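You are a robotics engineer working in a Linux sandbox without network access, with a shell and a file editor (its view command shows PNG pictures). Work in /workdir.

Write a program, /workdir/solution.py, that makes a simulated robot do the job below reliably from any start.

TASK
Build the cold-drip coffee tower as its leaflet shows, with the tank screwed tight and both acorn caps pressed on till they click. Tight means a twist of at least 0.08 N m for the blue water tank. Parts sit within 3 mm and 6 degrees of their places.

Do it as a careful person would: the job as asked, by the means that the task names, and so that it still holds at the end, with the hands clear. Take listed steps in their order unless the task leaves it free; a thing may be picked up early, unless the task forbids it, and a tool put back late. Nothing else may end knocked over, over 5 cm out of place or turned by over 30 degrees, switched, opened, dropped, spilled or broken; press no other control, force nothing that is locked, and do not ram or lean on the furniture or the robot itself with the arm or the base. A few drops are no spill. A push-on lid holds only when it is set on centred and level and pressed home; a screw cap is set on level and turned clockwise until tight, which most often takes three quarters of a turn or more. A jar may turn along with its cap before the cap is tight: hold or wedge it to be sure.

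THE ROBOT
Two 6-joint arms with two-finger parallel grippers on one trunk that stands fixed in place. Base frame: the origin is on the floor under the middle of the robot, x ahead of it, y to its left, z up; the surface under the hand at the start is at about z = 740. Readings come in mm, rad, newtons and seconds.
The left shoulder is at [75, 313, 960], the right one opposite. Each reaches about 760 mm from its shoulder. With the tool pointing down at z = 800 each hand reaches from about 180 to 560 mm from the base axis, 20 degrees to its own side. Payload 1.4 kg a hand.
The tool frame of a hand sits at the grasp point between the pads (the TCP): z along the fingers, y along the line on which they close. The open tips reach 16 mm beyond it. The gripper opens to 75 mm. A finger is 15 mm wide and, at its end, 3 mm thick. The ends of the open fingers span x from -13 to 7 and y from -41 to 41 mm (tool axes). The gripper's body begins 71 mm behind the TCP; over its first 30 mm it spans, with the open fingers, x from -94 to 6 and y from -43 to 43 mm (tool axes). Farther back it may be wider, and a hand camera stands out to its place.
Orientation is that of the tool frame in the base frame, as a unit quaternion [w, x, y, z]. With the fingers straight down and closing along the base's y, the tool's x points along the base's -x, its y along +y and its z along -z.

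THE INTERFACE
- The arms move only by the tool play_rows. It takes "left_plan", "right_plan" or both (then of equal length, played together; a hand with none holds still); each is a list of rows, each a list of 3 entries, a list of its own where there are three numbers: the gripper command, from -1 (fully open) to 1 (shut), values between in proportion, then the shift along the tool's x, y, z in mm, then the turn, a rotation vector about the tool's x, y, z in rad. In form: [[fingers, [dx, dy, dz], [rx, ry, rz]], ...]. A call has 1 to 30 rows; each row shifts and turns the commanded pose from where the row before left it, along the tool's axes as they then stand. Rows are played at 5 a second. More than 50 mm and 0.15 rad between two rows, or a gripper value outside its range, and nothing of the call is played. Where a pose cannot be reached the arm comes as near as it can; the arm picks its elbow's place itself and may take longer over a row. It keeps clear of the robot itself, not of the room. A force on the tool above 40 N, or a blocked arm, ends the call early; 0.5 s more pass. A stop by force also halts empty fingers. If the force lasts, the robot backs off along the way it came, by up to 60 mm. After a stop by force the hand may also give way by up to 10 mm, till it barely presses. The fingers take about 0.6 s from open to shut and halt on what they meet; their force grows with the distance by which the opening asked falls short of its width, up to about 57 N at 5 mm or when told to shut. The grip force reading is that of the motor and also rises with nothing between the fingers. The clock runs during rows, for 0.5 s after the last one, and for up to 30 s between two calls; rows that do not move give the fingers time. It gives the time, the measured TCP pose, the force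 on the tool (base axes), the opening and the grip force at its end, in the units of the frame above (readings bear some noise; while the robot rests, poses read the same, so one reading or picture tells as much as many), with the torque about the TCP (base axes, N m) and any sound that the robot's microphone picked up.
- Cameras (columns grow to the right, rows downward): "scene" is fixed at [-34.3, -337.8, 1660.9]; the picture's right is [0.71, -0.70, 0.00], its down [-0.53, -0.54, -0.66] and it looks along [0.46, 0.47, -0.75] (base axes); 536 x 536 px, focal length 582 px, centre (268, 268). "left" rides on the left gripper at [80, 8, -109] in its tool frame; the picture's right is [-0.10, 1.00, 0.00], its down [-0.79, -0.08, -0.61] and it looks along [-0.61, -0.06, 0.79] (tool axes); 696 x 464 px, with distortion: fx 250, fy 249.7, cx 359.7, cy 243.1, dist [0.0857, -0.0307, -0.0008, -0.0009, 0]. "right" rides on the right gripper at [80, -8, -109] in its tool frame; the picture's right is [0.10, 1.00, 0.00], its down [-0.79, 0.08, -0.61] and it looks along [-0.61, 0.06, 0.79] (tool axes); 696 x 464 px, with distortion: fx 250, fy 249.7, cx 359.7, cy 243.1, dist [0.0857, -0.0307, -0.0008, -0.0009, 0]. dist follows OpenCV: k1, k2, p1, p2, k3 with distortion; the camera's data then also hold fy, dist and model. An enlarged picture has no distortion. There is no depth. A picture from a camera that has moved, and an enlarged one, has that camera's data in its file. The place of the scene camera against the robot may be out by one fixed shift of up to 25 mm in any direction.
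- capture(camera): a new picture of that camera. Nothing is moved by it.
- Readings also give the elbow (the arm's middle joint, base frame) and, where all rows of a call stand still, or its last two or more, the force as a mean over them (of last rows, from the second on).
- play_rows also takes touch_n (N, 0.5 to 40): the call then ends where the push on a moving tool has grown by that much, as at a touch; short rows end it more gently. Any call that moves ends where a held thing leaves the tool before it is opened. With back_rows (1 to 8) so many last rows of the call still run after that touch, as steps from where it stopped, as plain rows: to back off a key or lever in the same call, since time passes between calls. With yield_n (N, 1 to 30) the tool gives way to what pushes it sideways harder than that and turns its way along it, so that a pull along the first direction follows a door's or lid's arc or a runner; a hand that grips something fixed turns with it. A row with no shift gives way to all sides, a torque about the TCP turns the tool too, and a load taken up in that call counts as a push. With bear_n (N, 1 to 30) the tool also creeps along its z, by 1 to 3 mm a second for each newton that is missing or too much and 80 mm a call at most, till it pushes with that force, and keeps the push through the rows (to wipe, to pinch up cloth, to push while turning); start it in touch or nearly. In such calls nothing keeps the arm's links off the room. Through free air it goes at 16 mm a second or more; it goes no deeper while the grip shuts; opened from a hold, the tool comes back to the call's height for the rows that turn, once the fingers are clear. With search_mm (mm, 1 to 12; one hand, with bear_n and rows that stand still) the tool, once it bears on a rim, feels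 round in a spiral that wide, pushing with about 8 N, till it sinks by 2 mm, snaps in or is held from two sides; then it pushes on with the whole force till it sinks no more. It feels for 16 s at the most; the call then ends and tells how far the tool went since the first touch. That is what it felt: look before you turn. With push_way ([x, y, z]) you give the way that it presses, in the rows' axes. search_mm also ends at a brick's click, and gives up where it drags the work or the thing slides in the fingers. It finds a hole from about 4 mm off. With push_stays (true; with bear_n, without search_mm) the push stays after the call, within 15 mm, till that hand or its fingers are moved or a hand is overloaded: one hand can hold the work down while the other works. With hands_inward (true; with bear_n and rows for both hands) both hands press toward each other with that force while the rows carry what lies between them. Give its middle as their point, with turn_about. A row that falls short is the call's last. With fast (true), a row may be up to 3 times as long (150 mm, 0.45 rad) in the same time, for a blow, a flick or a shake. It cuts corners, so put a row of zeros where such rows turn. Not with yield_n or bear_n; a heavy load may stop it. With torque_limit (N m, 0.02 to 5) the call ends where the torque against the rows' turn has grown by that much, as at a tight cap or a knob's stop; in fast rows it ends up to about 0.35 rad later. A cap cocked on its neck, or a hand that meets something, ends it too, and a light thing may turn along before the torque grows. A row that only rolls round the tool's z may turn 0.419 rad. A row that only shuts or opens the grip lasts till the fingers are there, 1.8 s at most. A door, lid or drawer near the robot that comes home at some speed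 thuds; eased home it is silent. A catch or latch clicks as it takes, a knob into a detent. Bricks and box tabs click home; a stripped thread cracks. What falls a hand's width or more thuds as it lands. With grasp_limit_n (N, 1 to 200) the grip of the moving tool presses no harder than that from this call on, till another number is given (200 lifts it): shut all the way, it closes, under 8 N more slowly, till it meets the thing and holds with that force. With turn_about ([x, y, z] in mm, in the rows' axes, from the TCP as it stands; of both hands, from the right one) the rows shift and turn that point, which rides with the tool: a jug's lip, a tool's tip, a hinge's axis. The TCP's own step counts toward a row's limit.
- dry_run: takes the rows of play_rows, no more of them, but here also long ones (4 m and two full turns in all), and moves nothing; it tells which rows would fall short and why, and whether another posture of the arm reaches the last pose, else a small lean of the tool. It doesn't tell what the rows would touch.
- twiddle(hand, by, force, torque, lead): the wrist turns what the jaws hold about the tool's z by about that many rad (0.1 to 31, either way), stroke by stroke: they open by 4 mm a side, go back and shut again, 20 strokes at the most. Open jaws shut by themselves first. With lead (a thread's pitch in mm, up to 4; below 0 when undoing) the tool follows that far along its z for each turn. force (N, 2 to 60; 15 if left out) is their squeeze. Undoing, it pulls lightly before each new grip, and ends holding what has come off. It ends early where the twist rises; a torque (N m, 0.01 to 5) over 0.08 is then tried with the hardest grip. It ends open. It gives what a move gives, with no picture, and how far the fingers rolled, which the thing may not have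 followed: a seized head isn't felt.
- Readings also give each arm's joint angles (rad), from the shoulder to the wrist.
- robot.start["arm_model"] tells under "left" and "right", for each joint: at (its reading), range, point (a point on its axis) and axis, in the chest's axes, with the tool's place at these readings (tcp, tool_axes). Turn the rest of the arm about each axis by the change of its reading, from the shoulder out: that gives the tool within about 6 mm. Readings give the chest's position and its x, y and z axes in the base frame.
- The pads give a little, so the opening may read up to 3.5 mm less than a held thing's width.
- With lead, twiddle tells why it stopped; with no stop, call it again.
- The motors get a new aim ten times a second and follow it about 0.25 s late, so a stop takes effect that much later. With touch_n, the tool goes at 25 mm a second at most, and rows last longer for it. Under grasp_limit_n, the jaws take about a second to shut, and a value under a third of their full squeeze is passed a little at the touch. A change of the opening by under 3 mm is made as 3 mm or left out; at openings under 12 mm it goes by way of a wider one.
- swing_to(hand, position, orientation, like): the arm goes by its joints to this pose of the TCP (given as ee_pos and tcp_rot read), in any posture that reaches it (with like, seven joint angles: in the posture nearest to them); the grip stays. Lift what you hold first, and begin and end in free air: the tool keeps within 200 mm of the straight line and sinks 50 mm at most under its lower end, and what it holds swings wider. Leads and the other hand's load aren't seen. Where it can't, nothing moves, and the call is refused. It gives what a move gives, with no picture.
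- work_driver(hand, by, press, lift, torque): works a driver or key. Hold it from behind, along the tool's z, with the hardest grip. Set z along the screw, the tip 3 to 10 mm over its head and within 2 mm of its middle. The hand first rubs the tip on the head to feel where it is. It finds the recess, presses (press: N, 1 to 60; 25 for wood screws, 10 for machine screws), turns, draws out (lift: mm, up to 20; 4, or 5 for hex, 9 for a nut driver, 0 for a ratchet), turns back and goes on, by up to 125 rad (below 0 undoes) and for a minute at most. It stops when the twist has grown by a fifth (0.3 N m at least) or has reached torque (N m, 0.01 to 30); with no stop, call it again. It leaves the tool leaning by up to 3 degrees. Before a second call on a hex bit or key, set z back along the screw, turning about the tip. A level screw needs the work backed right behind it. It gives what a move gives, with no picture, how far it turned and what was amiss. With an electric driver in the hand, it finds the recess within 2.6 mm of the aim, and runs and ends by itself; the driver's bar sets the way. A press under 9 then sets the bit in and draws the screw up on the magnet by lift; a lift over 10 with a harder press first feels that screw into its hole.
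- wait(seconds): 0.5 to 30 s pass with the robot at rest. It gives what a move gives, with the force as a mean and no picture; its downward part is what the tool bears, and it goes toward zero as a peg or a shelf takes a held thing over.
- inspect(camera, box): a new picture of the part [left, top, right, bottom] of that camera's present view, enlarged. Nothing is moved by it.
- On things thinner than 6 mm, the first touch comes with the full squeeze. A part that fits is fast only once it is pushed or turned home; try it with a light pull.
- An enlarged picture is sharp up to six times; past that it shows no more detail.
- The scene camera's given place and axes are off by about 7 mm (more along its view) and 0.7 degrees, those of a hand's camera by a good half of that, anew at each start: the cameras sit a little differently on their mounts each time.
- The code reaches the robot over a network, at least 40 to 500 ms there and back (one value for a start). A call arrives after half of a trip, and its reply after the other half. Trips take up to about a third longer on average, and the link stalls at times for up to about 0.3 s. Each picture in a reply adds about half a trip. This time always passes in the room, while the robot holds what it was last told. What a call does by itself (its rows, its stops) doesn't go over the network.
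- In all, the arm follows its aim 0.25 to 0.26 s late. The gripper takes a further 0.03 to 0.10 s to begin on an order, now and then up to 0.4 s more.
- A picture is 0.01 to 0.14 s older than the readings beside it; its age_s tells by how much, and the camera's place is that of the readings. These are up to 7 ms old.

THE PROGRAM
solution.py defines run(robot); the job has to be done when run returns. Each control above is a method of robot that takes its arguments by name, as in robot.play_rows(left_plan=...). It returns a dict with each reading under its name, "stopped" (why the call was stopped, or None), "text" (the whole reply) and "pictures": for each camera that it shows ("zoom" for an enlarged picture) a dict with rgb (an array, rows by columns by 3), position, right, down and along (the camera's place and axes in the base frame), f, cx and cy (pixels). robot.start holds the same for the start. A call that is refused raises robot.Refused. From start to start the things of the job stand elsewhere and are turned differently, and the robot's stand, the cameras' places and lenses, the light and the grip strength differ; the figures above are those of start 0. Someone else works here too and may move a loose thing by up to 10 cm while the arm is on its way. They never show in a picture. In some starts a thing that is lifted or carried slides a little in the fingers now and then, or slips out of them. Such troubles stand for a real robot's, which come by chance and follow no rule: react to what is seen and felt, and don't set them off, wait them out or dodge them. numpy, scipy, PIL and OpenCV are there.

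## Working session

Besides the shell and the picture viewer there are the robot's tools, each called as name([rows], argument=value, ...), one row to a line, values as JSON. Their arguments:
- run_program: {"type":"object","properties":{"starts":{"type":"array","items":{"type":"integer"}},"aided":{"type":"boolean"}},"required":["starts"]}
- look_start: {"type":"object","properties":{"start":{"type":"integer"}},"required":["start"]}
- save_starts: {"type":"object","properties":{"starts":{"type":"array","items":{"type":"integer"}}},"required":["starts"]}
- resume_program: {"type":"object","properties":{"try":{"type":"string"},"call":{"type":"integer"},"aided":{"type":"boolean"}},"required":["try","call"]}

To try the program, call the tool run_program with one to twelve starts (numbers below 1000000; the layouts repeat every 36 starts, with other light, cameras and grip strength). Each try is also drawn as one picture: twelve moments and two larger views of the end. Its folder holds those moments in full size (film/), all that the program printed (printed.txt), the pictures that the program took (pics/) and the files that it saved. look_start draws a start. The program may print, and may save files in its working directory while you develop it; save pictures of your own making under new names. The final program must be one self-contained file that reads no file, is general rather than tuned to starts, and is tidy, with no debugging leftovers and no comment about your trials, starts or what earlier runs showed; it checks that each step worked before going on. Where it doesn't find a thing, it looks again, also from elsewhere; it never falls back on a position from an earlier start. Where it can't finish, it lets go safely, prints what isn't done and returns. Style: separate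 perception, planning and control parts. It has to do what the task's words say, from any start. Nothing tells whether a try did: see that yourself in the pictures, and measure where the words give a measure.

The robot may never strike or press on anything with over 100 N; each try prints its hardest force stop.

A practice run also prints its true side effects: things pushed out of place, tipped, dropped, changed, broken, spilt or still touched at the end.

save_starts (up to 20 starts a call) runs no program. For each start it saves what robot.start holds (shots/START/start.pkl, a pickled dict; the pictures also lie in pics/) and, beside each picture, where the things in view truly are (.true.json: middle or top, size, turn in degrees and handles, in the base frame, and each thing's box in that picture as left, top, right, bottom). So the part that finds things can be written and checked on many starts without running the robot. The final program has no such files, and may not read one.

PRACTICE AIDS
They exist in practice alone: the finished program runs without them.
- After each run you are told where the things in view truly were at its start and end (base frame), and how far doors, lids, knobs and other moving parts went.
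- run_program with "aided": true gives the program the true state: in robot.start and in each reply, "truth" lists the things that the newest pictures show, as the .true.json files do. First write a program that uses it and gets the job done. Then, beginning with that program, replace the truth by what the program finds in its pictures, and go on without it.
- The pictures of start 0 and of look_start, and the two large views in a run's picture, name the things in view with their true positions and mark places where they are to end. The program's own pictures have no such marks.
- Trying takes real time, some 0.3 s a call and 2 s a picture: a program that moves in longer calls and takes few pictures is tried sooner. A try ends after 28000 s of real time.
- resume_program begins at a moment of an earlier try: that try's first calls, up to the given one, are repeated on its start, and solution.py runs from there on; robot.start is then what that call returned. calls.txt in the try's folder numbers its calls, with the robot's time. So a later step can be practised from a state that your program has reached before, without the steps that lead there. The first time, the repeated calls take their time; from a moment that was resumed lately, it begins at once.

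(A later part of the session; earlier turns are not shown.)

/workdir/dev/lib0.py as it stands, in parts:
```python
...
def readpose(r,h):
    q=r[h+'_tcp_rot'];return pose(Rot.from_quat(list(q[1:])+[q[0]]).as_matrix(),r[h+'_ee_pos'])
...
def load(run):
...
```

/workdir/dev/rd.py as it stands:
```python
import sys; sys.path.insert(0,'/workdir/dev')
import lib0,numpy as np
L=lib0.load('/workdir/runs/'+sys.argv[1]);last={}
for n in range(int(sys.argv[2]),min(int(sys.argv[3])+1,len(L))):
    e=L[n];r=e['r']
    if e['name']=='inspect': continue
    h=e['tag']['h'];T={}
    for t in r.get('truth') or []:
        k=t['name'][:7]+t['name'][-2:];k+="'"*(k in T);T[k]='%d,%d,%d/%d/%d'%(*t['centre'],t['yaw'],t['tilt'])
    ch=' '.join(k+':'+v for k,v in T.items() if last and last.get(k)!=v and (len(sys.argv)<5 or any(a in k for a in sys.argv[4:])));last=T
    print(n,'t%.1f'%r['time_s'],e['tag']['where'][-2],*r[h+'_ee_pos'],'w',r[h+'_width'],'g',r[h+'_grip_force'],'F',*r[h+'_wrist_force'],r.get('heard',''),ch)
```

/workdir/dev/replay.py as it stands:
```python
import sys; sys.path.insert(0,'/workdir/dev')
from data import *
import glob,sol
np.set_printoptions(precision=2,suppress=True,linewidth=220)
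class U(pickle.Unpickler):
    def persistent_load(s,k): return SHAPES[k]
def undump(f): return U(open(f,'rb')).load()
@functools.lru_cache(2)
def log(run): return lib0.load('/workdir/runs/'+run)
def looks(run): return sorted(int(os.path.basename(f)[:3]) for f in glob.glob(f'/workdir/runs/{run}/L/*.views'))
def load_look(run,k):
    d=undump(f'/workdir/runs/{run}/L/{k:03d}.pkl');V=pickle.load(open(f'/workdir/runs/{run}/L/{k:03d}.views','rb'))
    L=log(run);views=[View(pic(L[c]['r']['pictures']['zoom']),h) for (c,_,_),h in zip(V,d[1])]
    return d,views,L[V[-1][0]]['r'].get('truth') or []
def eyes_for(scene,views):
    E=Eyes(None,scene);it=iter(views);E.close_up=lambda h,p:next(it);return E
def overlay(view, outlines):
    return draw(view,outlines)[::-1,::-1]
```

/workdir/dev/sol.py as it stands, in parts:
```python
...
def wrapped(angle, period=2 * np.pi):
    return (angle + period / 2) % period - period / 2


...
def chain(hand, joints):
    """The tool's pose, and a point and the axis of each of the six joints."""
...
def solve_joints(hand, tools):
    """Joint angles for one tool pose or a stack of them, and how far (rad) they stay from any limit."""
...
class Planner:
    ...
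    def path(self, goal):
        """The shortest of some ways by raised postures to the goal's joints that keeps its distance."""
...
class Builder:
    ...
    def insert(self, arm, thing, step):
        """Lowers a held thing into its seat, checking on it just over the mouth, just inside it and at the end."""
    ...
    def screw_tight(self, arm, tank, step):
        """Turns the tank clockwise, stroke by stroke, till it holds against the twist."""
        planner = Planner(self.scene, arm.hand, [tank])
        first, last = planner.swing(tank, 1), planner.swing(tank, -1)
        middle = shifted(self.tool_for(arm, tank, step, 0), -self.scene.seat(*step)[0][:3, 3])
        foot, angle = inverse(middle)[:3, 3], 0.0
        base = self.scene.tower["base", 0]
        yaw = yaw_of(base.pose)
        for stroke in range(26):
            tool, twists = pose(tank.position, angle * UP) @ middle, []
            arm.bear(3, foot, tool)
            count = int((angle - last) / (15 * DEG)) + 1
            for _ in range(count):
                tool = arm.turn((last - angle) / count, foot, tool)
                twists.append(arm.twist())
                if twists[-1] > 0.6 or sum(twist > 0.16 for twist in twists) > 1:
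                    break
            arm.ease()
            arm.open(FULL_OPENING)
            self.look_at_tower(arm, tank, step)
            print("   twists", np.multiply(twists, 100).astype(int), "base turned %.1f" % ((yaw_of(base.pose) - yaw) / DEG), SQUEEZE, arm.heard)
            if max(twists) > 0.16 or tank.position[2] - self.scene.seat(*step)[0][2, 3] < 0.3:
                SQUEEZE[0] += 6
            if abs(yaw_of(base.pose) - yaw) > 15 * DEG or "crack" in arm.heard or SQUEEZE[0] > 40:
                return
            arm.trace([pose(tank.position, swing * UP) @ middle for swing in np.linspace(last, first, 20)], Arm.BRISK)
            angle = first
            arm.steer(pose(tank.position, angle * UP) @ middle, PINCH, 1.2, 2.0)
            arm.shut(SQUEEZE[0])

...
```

run_program(starts=[0,3,4,6,7,11,13,14,17,18], aided=true)

```text
start 0: the program ran to its end; ended at 1441 s after 1019 calls; force stops 0; side effects: none; picture: runs/023_start0/film.png
truly, at the start (base frame, mm): tower base middle [523.0, 222.0, 753.0], turned -66.0 degrees; cork pad middle [420.0, 593.0, 756.0], turned -96.0 degrees; small carafe middle [368.0, 492.0, 770.0], turned -67.0 degrees; carafe funnel middle [342.0, 392.0, 750.0], turned -96.0 degrees; two-pin post middle [631.0, 4.0, 809.0], turned -111.0 degrees; two-pin post middle [609.0, -52.0, 809.0], turned -111.0 degrees; round-hole shelf middle [485.0, 425.0, 757.0], turned -89.0 degrees; brass collar middle [362.0, 315.0, 747.0], turned -90.0 degrees; amber brew cup middle [352.0, 217.0, 770.0], turned -115.0 degrees; stemmed filter middle [356.0, 146.0, 765.0], turned -86.0 degrees; drip dish middle [349.0, 64.0, 747.0], turned -58.0 degrees; socket post middle [587.0, -108.0, 798.0], turned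 -111.0 degrees; socket post middle [565.0, -164.0, 798.0], turned -111.0 degrees; square-hole shelf middle [578.0, 427.0, 757.0], turned -89.0 degrees; drip valve middle [459.0, 64.0, 772.0], turned -81.0 degrees; tank lid middle [383.0, -138.0, 752.0], turned -125.0 degrees
truly, at the end (base frame, mm): tower base middle [523.0, 222.0, 753.0], turned -66.0 degrees; cork pad middle [523.0, 222.0, 754.0], turned -137.0 degrees; small carafe middle [523.0, 221.0, 789.0], turned -108.0 degrees; carafe funnel middle [523.0, 221.0, 821.0], turned -125.0 degrees; two-pin post middle [497.0, 280.0, 813.0], turned -95.0 degrees; two-pin post middle [548.0, 163.0, 813.0], turned -96.0 degrees; round-hole shelf middle [522.0, 221.0, 855.0], turned 114.0 degrees; brass collar middle [523.0, 221.0, 860.0], turned -96.0 degrees; amber brew cup middle [523.0, 221.0, 874.0], turned -109.0 degrees; stemmed filter middle [522.0, 221.0, 873.0], turned -66.0 degrees; drip dish middle [522.0, 221.0, 905.0], turned -27.0 degrees; socket post middle [496.0, 279.0, 912.0], turned -72.0 degrees; socket post middle [548.0, 163.0, 912.0], turned -95.0 degrees; square-hole shelf middle [522.0, 221.0, 951.0], turned -66.0 degrees; drip valve middle [522.0, 221.0, 948.0], turned -68.0 degrees; tank lid middle [522.0, 222.0, 1029.0], turned -71.0 degrees

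start 3: the program ran to its end; ended at 1549 s after 1063 calls; force stops 0; side effects: none; picture: runs/023_start3/film.png
truly, at the start (base frame, mm): tower base middle [563.0, 222.0, 753.0], turned -119.0 degrees; cork pad middle [386.0, 603.0, 756.0], turned -63.0 degrees; small carafe middle [374.0, 494.0, 770.0], turned -104.0 degrees; carafe funnel middle [383.0, 406.0, 750.0], turned -90.0 degrees; two-pin post middle [586.0, 18.0, 809.0], turned -62.0 degrees; two-pin post middle [614.0, -35.0, 809.0], turned -62.0 degrees; round-hole shelf middle [508.0, 527.0, 757.0], turned -114.0 degrees; brass collar middle [421.0, 326.0, 747.0], turned -104.0 degrees; amber brew cup middle [362.0, 208.0, 770.0], turned -75.0 degrees; stemmed filter middle [439.0, 139.0, 765.0], turned -107.0 degrees; drip dish middle [376.0, 35.0, 747.0], turned -83.0 degrees; socket post middle [642.0, -88.0, 798.0], turned -62.0 degrees; socket post middle [670.0, -141.0, 798.0], turned -62.0 degrees; square-hole shelf middle [593.0, 489.0, 757.0], turned -114.0 degrees; drip valve middle [461.0, 42.0, 772.0], turned -76.0 degrees; tank lid middle [367.0, -136.0, 752.0], turned -112.0 degrees
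truly, at the end (base frame, mm): tower base middle [563.0, 222.0, 753.0], turned -119.0 degrees; cork pad middle [563.0, 221.0, 754.0], turned -98.0 degrees; small carafe middle [563.0, 221.0, 789.0], turned -150.0 degrees; carafe funnel middle [563.0, 220.0, 821.0], turned -125.0 degrees; two-pin post middle [532.0, 165.0, 813.0], turned -38.0 degrees; round-hole shelf middle [563.0, 222.0, 855.0], turned -118.0 degrees; brass collar middle [563.0, 222.0, 860.0], turned -108.0 degrees; amber brew cup middle [563.0, 222.0, 874.0], turned -65.0 degrees; stemmed filter middle [562.0, 222.0, 873.0], turned -68.0 degrees; drip dish middle [563.0, 221.0, 905.0], turned -40.0 degrees; socket post middle [594.0, 278.0, 912.0], turned -30.0 degrees; socket post middle [532.0, 165.0, 912.0], turned -30.0 degrees; square-hole shelf middle [563.0, 222.0, 951.0], turned -119.0 degrees; drip valve middle [563.0, 222.0, 948.0], turned -29.0 degrees; tank lid middle [563.0, 222.0, 1029.0], turned -68.0 degrees; acorn cap middle [630.0, 207.0, 749.0], turned -53.0 degrees

start 4: the program ran to its end; ended at 1357 s after 1048 calls; force stops 0; side effects: none; picture: runs/023_start4/film.png
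truly, at the start (base frame, mm): tower base middle [548.0, 220.0, 753.0], turned -74.0 degrees; cork pad middle [417.0, 631.0, 756.0], turned -73.0 degrees; small carafe middle [385.0, 510.0, 770.0], turned -91.0 degrees; carafe funnel middle [459.0, 420.0, 750.0], turned -58.0 degrees; two-pin post middle [751.0, 21.0, 809.0], turned -109.0 degrees; two-pin post middle [732.0, -36.0, 809.0], turned -109.0 degrees; round-hole shelf middle [547.0, 471.0, 757.0], turned -85.0 degrees; brass collar middle [406.0, 336.0, 747.0], turned -94.0 degrees; amber brew cup middle [422.0, 246.0, 770.0], turned -60.0 degrees; stemmed filter middle [388.0, 176.0, 765.0], turned -92.0 degrees; drip dish middle [438.0, 42.0, 747.0], turned -75.0 degrees; socket post middle [713.0, -93.0, 798.0], turned -109.0 degrees; socket post middle [693.0, -150.0, 798.0], turned -109.0 degrees; square-hole shelf middle [639.0, 479.0, 757.0], turned -85.0 degrees; drip valve middle [515.0, 30.0, 772.0], turned -88.0 degrees; tank lid middle [408.0, -87.0, 752.0], turned -128.0 degrees
truly, at the end (base frame, mm): tower base middle [548.0, 220.0, 753.0], turned -74.0 degrees; cork pad middle [549.0, 220.0, 754.0], turned -158.0 degrees; small carafe middle [549.0, 220.0, 789.0], turned -128.0 degrees; carafe funnel middle [549.0, 220.0, 821.0], turned -83.0 degrees; two-pin post middle [534.0, 284.0, 813.0], turned -84.0 degrees; two-pin post middle [569.0, 162.0, 814.0], turned -59.0 degrees; round-hole shelf middle [555.0, 225.0, 856.0], turned 106.0 degrees; brass collar middle [555.0, 225.0, 861.0], turned -105.0 degrees; amber brew cup middle [556.0, 225.0, 875.0], turned -61.0 degrees; stemmed filter middle [555.0, 224.0, 874.0], turned -81.0 degrees; drip dish middle [560.0, 226.0,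 906.0], turned -41.0 degrees; socket post middle [634.0, 297.0, 749.0], turned -74.0 degrees; socket post middle [577.0, 174.0, 913.0], turned -78.0 degrees; square-hole shelf middle [577.0, 242.0, 930.0], turned -88.0 degrees; drip valve middle [577.0, 241.0, 928.0], turned -87.0 degrees; tank lid middle [408.0, -87.0, 752.0], turned -128.0 degrees

start 6: the program ran to its end; ended at 1512 s after 1095 calls; force stops 0; side effects: none; picture: runs/023_start6/film.png
truly, at the start (base frame, mm): tower base middle [548.0, 207.0, 753.0], turned -61.0 degrees; cork pad middle [420.0, 632.0, 756.0], turned -70.0 degrees; small carafe middle [408.0, 483.0, 770.0], turned -111.0 degrees; carafe funnel middle [413.0, 402.0, 750.0], turned -69.0 degrees; two-pin post middle [661.0, -11.0, 809.0], turned -113.0 degrees; two-pin post middle [638.0, -66.0, 809.0], turned -113.0 degrees; round-hole shelf middle [508.0, 450.0, 757.0], turned -94.0 degrees; brass collar middle [366.0, 307.0, 747.0], turned -108.0 degrees; amber brew cup middle [416.0, 208.0, 770.0], turned -90.0 degrees; stemmed filter middle [409.0, 145.0, 765.0], turned -76.0 degrees; drip dish middle [330.0, 41.0, 747.0], turned -115.0 degrees; socket post middle [614.0, -121.0, 798.0], turned -113.0 degrees; socket post middle [591.0, -177.0, 798.0], turned -113.0 degrees; square-hole shelf middle [601.0, 444.0, 757.0], turned -94.0 degrees; drip valve middle [494.0, -19.0, 772.0], turned -94.0 degrees; tank lid middle [403.0, -206.0, 752.0], turned -103.0 degrees
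truly, at the end (base frame, mm): tower base middle [548.0, 207.0, 753.0], turned -61.0 degrees; cork pad middle [549.0, 206.0, 754.0], turned -166.0 degrees; small carafe middle [549.0, 206.0, 789.0], turned -147.0 degrees; carafe funnel middle [549.0, 205.0, 821.0], turned -93.0 degrees; two-pin post middle [518.0, 263.0, 813.0], turned -91.0 degrees; two-pin post middle [579.0, 150.0, 813.0], turned -120.0 degrees; round-hole shelf middle [548.0, 207.0, 855.0], turned 118.0 degrees; brass collar middle [548.0, 207.0, 860.0], turned -142.0 degrees; amber brew cup middle [547.0, 208.0, 874.0], turned -99.0 degrees; stemmed filter middle [548.0, 208.0, 873.0], turned -76.0 degrees; drip dish middle [547.0, 208.0, 905.0], turned -76.0 degrees; socket post middle [518.0, 263.0, 912.0], turned -47.0 degrees; socket post middle [579.0, 150.0, 912.0], turned -60.0 degrees; square-hole shelf middle [549.0, 207.0, 951.0], turned -62.0 degrees; drip valve middle [549.0, 207.0, 948.0], turned -64.0 degrees; tank lid middle [549.0, 206.0, 1029.0], turned -56.0 degrees

start 7: the program ran to its end; ended at 1242 s after 878 calls; force stops 0; side effects: tower cap0 on the floor; picture: runs/023_start7/film.png
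truly, at the start (base frame, mm): tower base middle [497.0, 172.0, 753.0], turned -111.0 degrees; cork pad middle [337.0, 599.0, 756.0], turned -117.0 degrees; small carafe middle [374.0, 479.0, 770.0], turned -104.0 degrees; carafe funnel middle [451.0, 457.0, 750.0], turned -83.0 degrees; two-pin post middle [569.0, 23.0, 809.0], turned -87.0 degrees; two-pin post middle [572.0, -36.0, 809.0], turned -87.0 degrees; round-hole shelf middle [543.0, 473.0, 757.0], turned -104.0 degrees; brass collar middle [373.0, 334.0, 747.0], turned -101.0 degrees; amber brew cup middle [363.0, 198.0, 770.0], turned -92.0 degrees; stemmed filter middle [375.0, 135.0, 765.0], turned -90.0 degrees; drip dish middle [340.0, 54.0, 747.0], turned -111.0 degrees; socket post middle [575.0, -96.0, 798.0], turned -87.0 degrees; socket post middle [578.0, -156.0, 798.0], turned -87.0 degrees; square-hole shelf middle [633.0, 451.0, 757.0], turned -104.0 degrees; drip valve middle [481.0, 22.0, 772.0], turned -87.0 degrees; tank lid middle [382.0, -101.0, 752.0], turned -97.0 degrees
truly, at the end (base frame, mm): tower base middle [497.0, 172.0, 753.0], turned -111.0 degrees; cork pad middle [498.0, 173.0, 754.0], turned -156.0 degrees; small carafe middle [498.0, 172.0, 789.0], turned -155.0 degrees; carafe funnel middle [498.0, 173.0, 821.0], turned -122.0 degrees; two-pin post middle [521.0, 232.0, 813.0], turned -56.0 degrees; two-pin post middle [474.0, 113.0, 813.0], turned -77.0 degrees; round-hole shelf middle [498.0, 172.0, 855.0], turned -111.0 degrees; brass collar middle [498.0, 172.0, 860.0], turned -100.0 degrees; amber brew cup middle [499.0, 172.0, 874.0], turned -65.0 degrees; stemmed filter middle [500.0, 172.0, 873.0], turned -99.0 degrees; drip dish middle [615.0, 104.0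, 747.0], turned 98.0 degrees; socket post middle [957.0, -224.0, 749.0], turned 170.0 degrees; socket post middle [529.0, 36.0, 783.0], turned 72.0 degrees; square-hole shelf middle [654.0, -101.0, 746.0], turned -64.0 degrees; drip valve middle [658.0, -102.0, 762.0], turned -66.0 degrees; tank lid middle [382.0, -101.0, 752.0], turned -97.0 degrees

start 11: the program ran to its end; ended at 1681 s after 1086 calls; force stops 0; side effects: none; picture: runs/023_start11/film.png
truly, at the start (base frame, mm): tower base middle [489.0, 236.0, 753.0], turned -80.0 degrees; cork pad middle [335.0, 590.0, 756.0], turned -102.0 degrees; small carafe middle [411.0, 484.0, 770.0], turned -107.0 degrees; carafe funnel middle [447.0, 376.0, 750.0], turned -91.0 degrees; two-pin post middle [639.0, 146.0, 809.0], turned -93.0 degrees; two-pin post middle [636.0, 86.0, 809.0], turned -93.0 degrees; round-hole shelf middle [532.0, 468.0, 757.0], turned -100.0 degrees; brass collar middle [330.0, 331.0, 747.0], turned -103.0 degrees; amber brew cup middle [363.0, 213.0, 770.0], turned -105.0 degrees; stemmed filter middle [375.0, 134.0, 765.0], turned -86.0 degrees; drip dish middle [395.0, 37.0, 747.0], turned -99.0 degrees; socket post middle [633.0, 27.0, 798.0], turned -93.0 degrees; socket post middle [629.0, -33.0, 798.0], turned -93.0 degrees; square-hole shelf middle [624.0, 451.0, 757.0], turned -100.0 degrees; drip valve middle [487.0, 66.0, 772.0], turned -98.0 degrees; tank lid middle [421.0, -220.0, 752.0], turned -102.0 degrees
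truly, at the end (base frame, mm): tower base middle [489.0, 236.0, 753.0], turned -80.0 degrees; cork pad middle [488.0, 236.0, 754.0], turned -134.0 degrees; small carafe middle [489.0, 235.0, 789.0], turned -139.0 degrees; carafe funnel middle [489.0, 235.0, 821.0], turned -112.0 degrees; two-pin post middle [478.0, 299.0, 813.0], turned -89.0 degrees; two-pin post middle [501.0, 173.0, 813.0], turned -89.0 degrees; round-hole shelf middle [489.0, 236.0, 855.0], turned 101.0 degrees; brass collar middle [489.0, 236.0, 860.0], turned -136.0 degrees; amber brew cup middle [488.0, 236.0, 874.0], turned -118.0 degrees; stemmed filter middle [487.0, 236.0, 873.0], turned -68.0 degrees; drip dish middle [487.0, 236.0, 905.0], turned -69.0 degrees; socket post middle [477.0, 299.0, 912.0], turned -68.0 degrees; socket post middle [501.0, 173.0, 912.0], turned -67.0 degrees; square-hole shelf middle [489.0, 236.0, 951.0], turned -79.0 degrees; drip valve middle [489.0, 236.0, 948.0], turned -82.0 degrees; tank lid middle [489.0, 236.0, 1029.0], turned -49.0 degrees

start 13: the program ran to its end; ended at 1336 s after 909 calls; force stops 0; side effects: none; picture: runs/023_start13/film.png
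truly, at the start (base frame, mm): tower base middle [515.0, 208.0, 753.0], turned -127.0 degrees; cork pad middle [444.0, 622.0, 756.0], turned -126.0 degrees; small carafe middle [383.0, 512.0, 770.0], turned -107.0 degrees; carafe funnel middle [331.0, 383.0, 750.0], turned -109.0 degrees; two-pin post middle [690.0, 45.0, 809.0], turned -85.0 degrees; two-pin post middle [696.0, -15.0, 809.0], turned -85.0 degrees; round-hole shelf middle [500.0, 482.0, 757.0], turned -93.0 degrees; brass collar middle [354.0, 297.0, 747.0], turned -61.0 degrees; amber brew cup middle [336.0, 195.0, 770.0], turned -93.0 degrees; stemmed filter middle [375.0, 135.0, 765.0], turned -90.0 degrees; drip dish middle [356.0, 65.0, 747.0], turned -113.0 degrees; socket post middle [701.0, -74.0, 798.0], turned -85.0 degrees; socket post middle [707.0, -134.0, 798.0], turned -85.0 degrees; square-hole shelf middle [593.0, 476.0, 757.0], turned -93.0 degrees; drip valve middle [488.0, 2.0, 772.0], turned -89.0 degrees; tank lid middle [402.0, -197.0, 752.0], turned -101.0 degrees
truly, at the end (base frame, mm): tower base middle [515.0, 208.0, 753.0], turned -127.0 degrees; cork pad middle [516.0, 208.0, 754.0], turned -133.0 degrees; small carafe middle [516.0, 207.0, 789.0], turned -149.0 degrees; carafe funnel middle [515.0, 207.0, 821.0], turned -139.0 degrees; two-pin post middle [554.0, 259.0, 813.0], turned -73.0 degrees; two-pin post middle [477.0, 157.0, 813.0], turned -114.0 degrees; round-hole shelf middle [515.0, 208.0, 855.0], turned -127.0 degrees; brass collar middle [515.0, 208.0, 860.0], turned -64.0 degrees; amber brew cup middle [515.0, 208.0, 874.0], turned -60.0 degrees; stemmed filter middle [516.0, 208.0, 873.0], turned -60.0 degrees; drip dish middle [515.0, 209.0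, 905.0], turned -57.0 degrees; socket post middle [477.0, 157.0, 912.0], turned -37.0 degrees; square-hole shelf middle [403.0, 369.0, 764.0], turned 117.0 degrees; drip valve middle [403.0, 368.0, 764.0], turned -153.0 degrees; tank lid middle [402.0, -197.0, 752.0], turned -101.0 degrees; acorn cap middle [333.0, 356.0, 749.0], turned 134.0 degrees

start 14: the program ran to its end; ended at 1182 s after 938 calls; force stops 1, the hardest at 40 N; side effects: none; picture: runs/023_start14/film.png
truly, at the start (base frame, mm): tower base middle [546.0, 242.0, 753.0], turned -119.0 degrees; cork pad middle [389.0, 606.0, 756.0], turned -113.0 degrees; small carafe middle [378.0, 509.0, 770.0], turned -104.0 degrees; carafe funnel middle [364.0, 405.0, 750.0], turned -113.0 degrees; two-pin post middle [729.0, 15.0, 809.0], turned -118.0 degrees; two-pin post middle [701.0, -38.0, 809.0], turned -118.0 degrees; round-hole shelf middle [543.0, 511.0, 757.0], turned -112.0 degrees; brass collar middle [388.0, 302.0, 747.0], turned -88.0 degrees; amber brew cup middle [346.0, 208.0, 770.0], turned -67.0 degrees; stemmed filter middle [393.0, 138.0, 765.0], turned -87.0 degrees; drip dish middle [333.0, 50.0, 747.0], turned -72.0 degrees; socket post middle [673.0, -92.0, 798.0], turned -118.0 degrees; socket post middle [645.0, -145.0, 798.0], turned -118.0 degrees; square-hole shelf middle [629.0, 476.0, 757.0], turned -112.0 degrees; drip valve middle [494.0, 58.0, 772.0], turned -81.0 degrees; tank lid middle [528.0, -168.0, 752.0], turned -130.0 degrees
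truly, at the end (base frame, mm): tower base middle [546.0, 242.0, 753.0], turned -119.0 degrees; cork pad middle [546.0, 243.0, 754.0], turned -135.0 degrees; small carafe middle [546.0, 241.0, 789.0], turned -153.0 degrees; carafe funnel middle [546.0, 241.0, 821.0], turned -145.0 degrees; two-pin post middle [515.0, 186.0, 813.0], turned -118.0 degrees; round-hole shelf middle [546.0, 243.0, 855.0], turned -118.0 degrees; brass collar middle [546.0, 242.0, 860.0], turned -85.0 degrees; amber brew cup middle [547.0, 242.0, 874.0], turned -53.0 degrees; stemmed filter middle [547.0, 243.0, 873.0], turned -55.0 degrees; drip dish middle [547.0, 242.0, 905.0], turned -17.0 degrees; socket post middle [480.0, 245.0, 776.0], turned 62.0 degrees; socket post middle [515.0, 186.0, 912.0], turned -70.0 degrees; square-hole shelf middle [433.0, 291.0, 811.0], turned 136.0 degrees; drip valve middle [431.0, 294.0, 808.0], turned 44.0 degrees; tank lid middle [528.0, -168.0, 752.0], turned -130.0 degrees; acorn cap middle [447.0, 277.0, 749.0], turned 47.0 degrees

start 17: the program ran to its end; ended at 1296 s after 816 calls; force stops 0; side effects: none; picture: runs/023_start17/film.png
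truly, at the start (base frame, mm): tower base middle [552.0, 209.0, 753.0], turned -73.0 degrees; cork pad middle [428.0, 612.0, 756.0], turned -80.0 degrees; small carafe middle [421.0, 496.0, 770.0], turned -73.0 degrees; carafe funnel middle [453.0, 409.0, 750.0], turned -67.0 degrees; two-pin post middle [671.0, 154.0, 809.0], turned -84.0 degrees; two-pin post middle [677.0, 94.0, 809.0], turned -84.0 degrees; round-hole shelf middle [602.0, 418.0, 757.0], turned -73.0 degrees; brass collar middle [428.0, 320.0, 747.0], turned -86.0 degrees; amber brew cup middle [428.0, 209.0, 770.0], turned -87.0 degrees; stemmed filter middle [412.0, 119.0, 765.0], turned -94.0 degrees; drip dish middle [427.0, 38.0, 747.0], turned -83.0 degrees; socket post middle [683.0, 34.0, 798.0], turned -84.0 degrees; socket post middle [690.0, -26.0, 798.0], turned -84.0 degrees; square-hole shelf middle [691.0, 445.0, 757.0], turned -73.0 degrees; drip valve middle [546.0, 40.0, 772.0], turned -109.0 degrees; tank lid middle [506.0, -183.0, 752.0], turned -53.0 degrees
truly, at the end (base frame, mm): tower base middle [552.0, 209.0, 753.0], turned -73.0 degrees; cork pad middle [552.0, 208.0, 754.0], turned -104.0 degrees; small carafe middle [551.0, 208.0, 789.0], turned -110.0 degrees; carafe funnel middle [552.0, 208.0, 821.0], turned -92.0 degrees; two-pin post middle [533.0, 270.0, 813.0], turned -74.0 degrees; two-pin post middle [571.0, 147.0, 813.0], turned -82.0 degrees; round-hole shelf middle [552.0, 208.0, 855.0], turned -72.0 degrees; brass collar middle [552.0, 208.0, 860.0], turned -106.0 degrees; amber brew cup middle [553.0, 208.0, 874.0], turned -85.0 degrees; stemmed filter middle [553.0, 207.0, 873.0], turned -36.0 degrees; drip dish middle [553.0, 208.0, 905.0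], turned -49.0 degrees; socket post middle [516.0, 109.0, 783.0], turned -122.0 degrees; socket post middle [571.0, 148.0, 912.0], turned -57.0 degrees; square-hole shelf middle [454.0, 73.0, 807.0], turned -142.0 degrees; drip valve middle [455.0, 73.0, 808.0], turned -140.0 degrees; tank lid middle [506.0, -183.0, 752.0], turned -53.0 degrees

start 18: the program ran to its end; ended at 1950 s after 1113 calls; force stops 0; side effects: none; picture: runs/023_start18/film.png
truly, at the start (base frame, mm): tower base middle [563.0, 202.0, 753.0], turned -118.0 degrees; cork pad middle [372.0, 606.0, 756.0], turned -123.0 degrees; small carafe middle [345.0, 517.0, 770.0], turned -95.0 degrees; carafe funnel middle [365.0, 393.0, 750.0], turned -83.0 degrees; two-pin post middle [621.0, 12.0, 809.0], turned -86.0 degrees; two-pin post middle [625.0, -48.0, 809.0], turned -86.0 degrees; round-hole shelf middle [493.0, 477.0, 757.0], turned -77.0 degrees; brass collar middle [412.0, 312.0, 747.0], turned -100.0 degrees; amber brew cup middle [370.0, 220.0, 770.0], turned -97.0 degrees; stemmed filter middle [414.0, 136.0, 765.0], turned -88.0 degrees; drip dish middle [383.0, 56.0, 747.0], turned -94.0 degrees; socket post middle [629.0, -108.0, 798.0], turned -86.0 degrees; socket post middle [633.0, -168.0, 798.0], turned -86.0 degrees; square-hole shelf middle [584.0, 498.0, 757.0], turned -77.0 degrees; drip valve middle [507.0, -16.0, 772.0], turned -106.0 degrees; tank lid middle [460.0, -222.0, 752.0], turned -89.0 degrees
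truly, at the end (base frame, mm): tower base middle [563.0, 202.0, 753.0], turned -118.0 degrees; cork pad middle [564.0, 202.0, 754.0], turned -157.0 degrees; small carafe middle [563.0, 201.0, 789.0], turned -141.0 degrees; carafe funnel middle [564.0, 201.0, 821.0], turned -106.0 degrees; two-pin post middle [532.0, 146.0, 813.0], turned -75.0 degrees; round-hole shelf middle [563.0, 202.0, 855.0], turned 61.0 degrees; brass collar middle [563.0, 202.0, 860.0], turned -101.0 degrees; amber brew cup middle [564.0, 202.0, 874.0], turned -83.0 degrees; stemmed filter middle [564.0, 201.0, 873.0], turned -65.0 degrees; drip dish middle [564.0, 201.0, 905.0], turned -56.0 degrees; socket post middle [593.0, 258.0, 912.0], turned -61.0 degrees; socket post middle [532.0, 146.0, 912.0], turned -54.0 degrees; square-hole shelf middle [563.0, 202.0, 951.0], turned -118.0 degrees; drip valve middle [563.0, 202.0, 948.0], turned -121.0 degrees; tank lid middle [563.0, 202.0, 1029.0], turned -51.0 degrees; acorn cap middle [687.0, 358.0, 749.0], turned 165.0 degrees
```

```bash
cd /workdir && for s in 0 3 4 6 7 11 13 14 17 18; do echo == $s; grep -E "press|TEXT|FAIL|again" runs/023_start$s/out.txt | grep -v "heard: snap" | cut -c1-200 | head -7; done
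```

```text
== 0
   press True 12 N snap 1.4,-0.1,-1.5 0.3,0.6,-2.4 0.2,0.1,-3.2
   press False 33 N  -5.9,1.7,-10.6 -5.5,2.1,-11.7 -5.3,1.2,-12.5 -3.6,0.3,-13.5 -3.9,1.0,-14.7 -4.8,1.0,-16.3 -3.8,0.9,-18.1 -4.0,1.7,-20.4 -4.2,1.1,-25.8 -4.9,0.5,-27.0
   TEXT 982 None ['heard: pop']
== 3
   press True 18 N snap -0.2,-1.1,-1.5 1.2,-0.3,-2.9 -0.6,-1.2,-3.9 -1.2,-1.7,-5.0 -1.3,-1.5,-6.6
   press False 33 N  -8.3,2.7,-9.8 -8.8,1.7,-12.3 -7.7,1.0,-13.0 -4.8,0.5,-13.8 -2.5,-1.2,-14.3 -1.7,-0.9,-14.7 -3.3,-0.8,-16.3 -3.2,-0.6,-17.0 -4.0,-0.8,-22.6 -3.7,-0.6,-24.6
   TEXT 992 None ['heard: pop']
   TEXT 993 None ['heard: thud']
== 4
   press True 15 N snap 0.3,0.5,-1.3 0.8,0.5,-2.1 0.8,0.6,-2.6 -0.2,0.4,-3.5
   press False 33 N  -5.6,2.0,-5.2 -10.4,2.6,-12.0 -7.5,2.5,-12.8 -6.0,2.4,-13.3 -5.2,2.9,-14.6 -4.1,2.8,-15.6 -1.9,2.1,-16.3 -2.1,3.0,-19.4 -0.7,2.7,-21.2 -2.6,3.3,-26.0
   TEXT 1013 None ['heard: pop, thud']
   TEXT 1016 None ['heard: thud']
   TEXT 1039 None ['heard: thud']
the tower isn't seen; trying again
FAIL IndexError('list index out of range') [('run', 2030), ('accomplish', 1927), ('build', 1887), ('fetch', 1883)]
== 6
   press True 12 N snap -0.2,0.4,-1.9 -0.1,-0.1,-2.3 -0.4,-0.6,-3.0
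   press False 33 N  -8.0,2.3,-8.6 -10.0,2.9,-12.5 -8.2,2.3,-13.3 -5.8,2.4,-13.8 -3.0,3.1,-14.7 -1.9,2.1,-15.8 -1.0,1.8,-16.9 -2.1,2.4,-20.0 -3.3,2.4,-25.6 -3.9,2.2,-26.6
   TEXT 1036 None ['heard: pop']
   TEXT 1048 None ['heard: thud']
== 7
   TEXT 325 stopped in row 3 (left hand): the held thing left the tool; the commanded pose is now the measured one ['stopped in row 3 (left hand): the held thing left the tool; the commanded pose is n
the left arm stopped: stopped in row 3 (left hand): the held thing left the tool; the commanded pose is now the measured one; trying again
   press True 18 N snap -1.1,-0.5,-0.6 -0.6,0.2,-1.2 -0.1,0.3,-2.0 -0.2,-0.9,-2.8 -1.4,0.1,-3.4
   press False 33 N  -6.0,2.2,-6.6 -8.0,2.8,-11.2 -7.1,3.4,-11.9 -5.1,1.4,-12.1 -4.4,1.3,-12.7 -2.8,-0.1,-13.3 -1.8,0.7,-13.9 -1.7,0.6,-15.3 -2.6,0.7,-16.8 -4.3,1.6,-21.5
   TEXT 871 None ['heard: pop, thud, thud']
the tank isn't seen at the tower; trying again
   TEXT 874 None ['heard: thud, thud, thud, thud']
== 11
   press True 15 N snap 0.2,-0.6,-0.5 -0.5,-1.2,-0.9 0.2,-0.9,-1.4 -0.7,0.1,-1.7
   press False 33 N  -1.4,0.7,-1.7 -9.5,3.3,-12.1 -9.4,2.6,-12.4 -7.9,2.9,-12.8 -3.9,3.5,-13.1 -2.8,2.0,-13.4 -1.6,1.5,-13.9 -0.8,1.5,-15.4 -1.7,1.9,-20.5 -1.0,1.7,-21.8
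== 13
   press True 15 N snap 0.6,-0.0,-0.9 0.6,-0.5,-1.5 0.7,0.5,-2.2 0.5,0.4,-2.9
   press False 33 N  -6.0,1.9,-10.2 -6.3,0.5,-12.0 -5.3,1.2,-12.6 -5.2,0.9,-13.0 -5.9,-0.3,-13.3 -4.3,0.7,-13.7 -3.3,0.1,-14.2 -2.7,-0.8,-15.0 -3.1,-0.1,-18.8 -3.4,-0.1,-21.3
   TEXT 902 None ['heard: pop, thud, thud, thud, thud']
the tower isn't seen; trying again
   TEXT 905 None ['heard: thud, thud']
FAIL IndexError('list index out of range') [('run', 2030), ('accomplish', 1927), ('build', 1887), ('fetch', 1883)]
== 14
   TEXT 101 stopped in row 8 (left hand): the held thing left the tool; the commanded pose is now the measured one ['stopped in row 8 (left hand): the held thing left the tool; the commanded pose is n
the left arm stopped: stopped in row 8 (left hand): the held thing left the tool; the commanded pose is now the measured one; trying again
   press True 15 N snap -0.2,0.0,-1.6 0.7,-0.4,-2.1 -0.7,-0.4,-2.8 -1.2,-1.6,-3.9
   press False 33 N  -8.1,1.3,-9.0 -8.9,1.6,-13.4 -7.0,0.8,-13.8 -5.4,0.7,-14.6 -4.8,-0.8,-15.0 -4.0,-1.6,-15.6 -2.2,-1.0,-16.1 -1.4,-1.2,-17.2 -2.5,-1.6,-21.1 -4.0,-0.8,-24.0
   TEXT 933 stopped in row 1 (left hand): the force on the tool passed its limit at 40 N (the readings are from after the stop); the commanded pose is now the measured one ['heard: thud', 'stops so fa
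the left arm stopped: stopped in row 1 (left hand): the force on the tool passed its limit at 40 N (the readings are from after the stop); the commanded pose is now the measured one; trying again
   TEXT 934 None ['stops so far: 1, the hardest at 40 N']
== 17
   press True 18 N snap 0.7,0.9,-1.1 -0.7,0.3,-1.7 -0.8,0.6,-2.1 -1.5,0.7,-3.1 -1.8,0.1,-3.7
   press False 33 N  -6.6,3.2,-6.5 -9.9,3.3,-11.7 -8.4,3.0,-12.7 -5.9,2.5,-13.3 -3.7,2.3,-14.3 -3.2,2.1,-15.8 -2.1,3.8,-16.7 -3.0,2.1,-18.8 -2.5,2.6,-24.1 -3.6,2.6,-26.0
   TEXT 809 None ['heard: thud, thud, thud, thud']
the tower isn't seen; trying again
FAIL IndexError('list index out of range') [('run', 2030), ('accomplish', 1927), ('build', 1887), ('fetch', 1883)]
== 18
   press True 15 N snap 1.2,0.7,-1.1 0.4,-0.0,-2.2 0.3,0.7,-3.7 -0.6,0.5,-4.7
   press False 33 N  -7.9,2.3,-11.6 -8.4,2.6,-13.1 -7.3,2.2,-14.1 -5.6,1.0,-15.2 -4.3,0.5,-15.8 -3.0,-0.5,-16.7 -3.3,-0.3,-18.3 -4.2,0.4,-20.4 -3.7,0.1,-23.0 -5.9,1.0,-27.8
   TEXT 1037 None ['heard: pop, thud']
```

```bash
cd /workdir && for s in 0 3 6 11 ; do echo == $s; awk '/STEP \(.tank/,/STEP \(.lid/' runs/023_start$s/out.txt | grep -B1 twists | grep -v '^--' | sed -E 's/.*off seat \[.* ([-0-9.]+) *\] tilt ([0-9.]+).*/\1/; s/   twists//; s/base turned//; s/snap//' | paste - - | tr -s ' \t' ' ' | awk 'NR%3==0 || NR>9'; done
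```

```text
== 0
4.9 [ 8 -3 2 3 2 0 -5] -0.8 [12] 
3.6 [ 3 2 2 -2 -1 -3 6] -0.9 [12] 
2.4 [10 7 5 5 2 5 7] -1.0 [12] 
1.9 [ 0 3 5 7 -1 5 -1] -0.8 [12] 
1.5 [11 1 6 9 6 2 4] -0.9 [12] 
1.5 [ 5 16 22] -0.9 [12] 
1.4 [23 45] -1.1 [18] 
1.4 [23 51] -0.0 [24] 
1.4 [21 58] 0.0 [30] 
1.4 [17 25] -0.7 [36] pop
== 3
5.3 [ 4 -2 -6 -5 -1 -5 0] -0.0 [12] 
4. [-1 -9 0 0 0 1 -4] -0.1 [12] 
2.8 [ 4 3 7 4 -1 5 6] -0.2 [12] 
2.4 [14 2 0 -2 -5 -7 -1] -0.2 [12] 
2. [-7 -7 -6 -3 -2 -3 -2] -0.2 [12] 
1.6 [ 5 2 -4 -1 3 15 17] 0.0 [12] 
1.5 [16 20] -0.2 [18] 
1.6 [15 28 70] -0.1 [24] popthud
1.7 [10 26 64] -0.2 [30] popthud
1.7 [13 20 64] -0.4 [36] popthud
== 6
5.6 [ 5 3 5 3 -1 -1] -0.5 [12] 
4.5 [7 3 7 0 4 1] -0.9 [12] 
2.9 [ 4 12 3 1 0 1] -1.1 [12] 
2.6 [ 2 5 0 -4 0 0] -1.0 [12] 
2.6 [16 10 7 3 3 11] -0.9 [12] 
2.1 [7 2 6 4 4 4] -0.9 [18] 
2. [ 7 5 0 4 1 12] -0.9 [18] 
1.6 [18 22] -0.7 [18] 
1.6 [19 26] -1.0 [24] pop
1.6 [20 46] -0.6 [30] popthud
1.7 [19 19] -0.6 [36] popthud
== 11
5.4 [ 3 2 0 0 -2 -6] 0.3 [12] 
4.5 [ 0 4 -4 -2 -1 -4] -0.3 [12] 
3.6 [5 1 0 2 3 0] -0.1 [12] 
3.2 [9 1 3 1 0 2] -0.3 [12] 
2.9 [ 5 2 -1 5 3 7] -0.1 [12] 
2.7 [8 2 9 4 6 7] -0.4 [12] 
2.3 [4 4 0 4 7 3] -0.5 [12] 
2. [7 5 3 8 1 2] -0.4 [12] 
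1.7 [ 5 5 11 3 2 10] -0.5 [12] 
1.6 [13 18 30] -0.0 [12] 
1.5 [20 49] 0.2 [18] 
1.6 [21 37] -0.0 [24] 
1.5 [19 52] -0.1 [30] 
1.6 [17 39] 0.4 [36] 
```

```bash
cd /workdir && cat > dev/twist.py <<'E'
# shelf's twist against the wrist's twist reading while the tank is screwed
import sys; sys.path.insert(0,'/workdir/dev')
from replay import *
for run in sorted(glob.glob('/workdir/runs/%s*'%sys.argv[1])):
    L=lib0.load(run);out=[];free=[]
    for n,e in enumerate(L[:-1]):
        if e['name']!='play_rows' or 'screw_tight' not in e['tag']['where']: continue
        r=e['r'];T={t['name']:t for t in r.get('truth') or []};w=e['tag']['where']
        if 'turn' in w:
            q=solve_joints('left',lib0.readpose(r,'left'))[0];c=next(x for x in L[n+1:] if x['name']!='inspect')['tag']['before'];ax=chain('left',q)[2]
            tw=-10*(c-q)[5]/ax[5,2]
            if 'square-hole shelf' not in T or 'tower base' not in T: out.append('?/%d'%(100*tw));continue
            y=-wrapped(T['square-hole shelf']['yaw']-T['tower base']['yaw'],180);v=-wrapped(T['drip valve']['yaw']-T['square-hole shelf']['yaw'],90)
            if y>2: out.append('%d+%d/%d%s'%(y,v,100*tw,r.get('heard','')[:1]))
            else: free.append(tw)
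        elif 'open' in w and out and out[-1]!='|': out.append('|')
    print(run.split('start')[1],'free %.3f+-%.3f max %.2f'%(np.mean(free),np.std(free),max(free)),' '.join(out)[:260])
E
python3 dev/twist.py 023
```

```text
0 free 0.025+-0.039 max 0.12 4+3/17 11+3/23 | 11+3/24 21+4/47 | 9+4/24 21+5/53 | 9+3/22 21+4/60 | 9+3/18 23+3/26p |
11 free 0.023+-0.040 max 0.14 4+2/9 | 9+4/18 15+3/30 | 11+3/20 21+4/48 | 6+3/20 17+4/36 | 10+3/18 20+4/51 | 8+3/17 18+4/38 |
13 free 0.118+-0.024 max 0.16 
14 free 0.075+-0.010 max 0.09 
17 free 0.190+-0.027 max 0.22 
18 free 0.052+-0.041 max 0.14 6+3/18 11+4/17 | 12+3/15 21+3/25 32+4/40p | 8+3/17 20+3/20 | 7+3/15 19+3/24 30+4/52 | 10+3/18 22+3/29 |
3 free -0.005+-0.051 max 0.14 6+3/15 12+3/17 | 8+3/16 18+4/20 | 11+3/15 23+4/28p 34+4/70t | 10+3/10 22+3/26 32+5/64 | 10+3/13 22+4/20 33+4/64 |
4 free 0.087+-0.038 max 0.18 7+3/12 13+3/19 | 13+3/13 22+3/14 31+3/27 46+3/27t |
6 free 0.047+-0.042 max 0.16 3+2/18 8+3/22 | 10+3/19 24+3/26p | 14+2/20 27+2/45 | 6+3/18 13+3/19 |
7 free 0.030+-0.041 max 0.12 
```

```bash
cd /workdir && for s in 7 13 14 17; do echo == $s; awk '/STEP \(.tank/,0' runs/023_start$s/out.txt | grep -m1 -B6 -E "thud" | sed -E 's/moved \[[^]]*\] //; s/tower [0-9 ]*//; s/cpu[0-9.]* //' | cut -c1-170; done; python3 dev/rd.py 023_start17 800 810 square valve | cut -c1-150;  python3 dev/rd.py 023_start7 864 872 square valve | cut -c1-150
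```

```text
== 7
   steer 2 True [ 0.3 -0.6 -1.5] rot [-0.2  0.1 -0.1]
   shut left 55.1 tilt 30 head 35 hand moved [-2.1  1.1 -1.  -0.3 -0.6 -0.3]
  look 127 c857 t1198 tank sup 0.53 off seat [ 0.  -0.2  5.4] tilt 0.2 hand 1.2 1.4
   twists [-1  2  3  3  3 -2 -3] base turned -0.2 [12] 
   steer 2 True [ 0.4  0.5 -1.2] rot [0.  0.  0.1]
   shut left 55.5 tilt 29 head 36 hand moved [ 0.5  2.  -1.  -0.3  0.2  0.1]
   TEXT 871 None ['heard: pop, thud, thud']
== 13
   steer 1 True [-0.   1.   1.3] rot [-0.2 -0.1  0.1]
   shut left 55.2 tilt 34 head 38 hand moved [ 1.2 -0.4  1.4 -0.4  0.  -0. ]
  look 130 c889 t1294 tank sup 0.55 off seat [0.  0.  5.2] tilt 0.2 hand 1.5 1.2
   twists [12  9 10  9 11 10 13] base turned 0.2 [18] 
   steer 1 True [-0.1  0.2  0.2] rot [ 0.1 -0.3  0.3]
   shut left 55.6 tilt 34 head 37 hand moved [0.2 0.2 0.6 0.2 0.2 0.5]
   TEXT 902 None ['heard: pop, thud, thud, thud, thud']
== 14
  look 131 c917 t1152 tank sup 0.47 off seat [ 0.   1.3 12.3] tilt 0.8 hand 1.0 1.2
   lower 2 True 0.0,1.3,5.6 -0.9,0.3,2.6 -0.4,-0.6,-0.3 rot [-0.1  0.9  0.4]
  look 132 c921 t1155 tank sup 0.47 off seat [0.3 0.1 6. ] tilt 0.8 hand 1.1 1.2
  look 133 c929 t1165 tank sup 0.51 off seat [ 0. -0.  6.] tilt 0.1 hand 0.5 1.3
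   twists [6 9 7] base turned -0.3 [12] 
   steer 2 True [0.7 0.6 0.2] rot [-0.   0.1 -0.1]
   TEXT 933 stopped in row 1 (left hand): the force on the tool passed its limit at 40 N (the readings are from after the stop); the commanded pose is now the measured on
== 17
  look 122 c786 t1240 tank sup 0.57 hand 0.0
  look 123 c790 t1249 tank sup 0.39 off seat [-1.4 -3.5 32.1] tilt 0.6 hand 1.8 1.9
   lower 4 True 0.2,-0.6,3.9 -0.5,-0.2,1.2 -0.0,-0.2,0.6 0.4,0.7,0.5 0.4,-0.5,-0.4 rot [0.1 0.2 0. ]
  look 124 c797 t1259 tank sup 0.46 off seat [-0.4  0.2 15.7] tilt 0.6 hand 1.9 1.9
   lower 5 True -0.4,0.2,9.0 -1.3,1.7,3.4 -0.3,1.9,3.7 -0.5,1.1,4.1 0.5,-0.2,3.7 0.2,0.3,0.2 rot [ 0.2  0.7 -0.3]
  look 125 c804 t1268 tank sup 0.53 off seat [ 0.2 -0.   6.3] tilt 0.8 hand 2.0 1.8
   TEXT 809 None ['heard: thud, thud, thud, thud']
800 t1265.8 nudge 547.7 211.2 1024.6 w 55.2 g 15.2 F 4.6 -0.5 1.5  
801 t1267.2 nudge 548.5 209.8 1024.2 w 55.2 g 16.2 F 7.8 -0.9 3.3  
802 t1268.3 nudge 548.4 210.5 1020.7 w 55.2 g 15.9 F 2.6 -0.7 1.1  square-lf:552,210,951/-73/0
805 t1273.6 follow 547.8 211.6 1018.3 w 55.2 g 16.1 F -2.8 -0.1 -1.1  square-lf:552,209,951/-73/1
806 t1275.5 follow 545.9 211.5 1019.0 w 55.2 g 16.1 F -3.9 0.6 -1.3  square-lf:550,209,951/-75/0
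807 t1277.2 follow 546.5 212.0 1018.7 w 55.2 g 16.3 F -4.2 0.0 -1.7  
808 t1278.8 follow 546.1 209.7 1019.2 w 55.2 g 16.1 F -6.7 1.5 -4.5  
809 t1280.1 open 545.7 210.6 1020.5 w 75.0 g 0.1 F -1.7 0.6 -0.7 thud, thud, thud, thud square-lf:454,71,807/-139/130
864 t1215.6 follow 494.1 173.7 1013.0 w 55.5 g 13.5 F 3.6 -1.2 4.4  
865 t1217.5 follow 494.2 173.6 1013.5 w 55.5 g 14.0 F 6.0 -1.3 4.3  
866 t1219.3 follow 494.9 175.6 1013.8 w 55.5 g 13.3 F 6.6 -1.3 4.8  square-lf:497,172,951/-111/0
867 t1221.1 follow 493.9 175.9 1014.0 w 55.5 g 14.0 F -3.9 0.6 0.0  square-lf:495,172,951/-112/1
868 t1222.9 follow 495.2 176.7 1014.2 w 55.5 g 14.4 F -6.6 0.9 0.6  square-lf:496,172,951/-112/0
869 t1224.7 follow 496.2 177.0 1014.6 w 55.5 g 13.5 F -5.2 1.1 0.1  
870 t1226.1 follow 496.7 176.5 1015.3 w 55.5 g 13.8 F 4.7 -0.4 2.3  
871 t1227.3 open 496.8 177.2 1015.0 w 74.4 g 0.0 F 0.5 0.2 0.4 pop, thud, thud square-lf:498,179,956/-112/3
```

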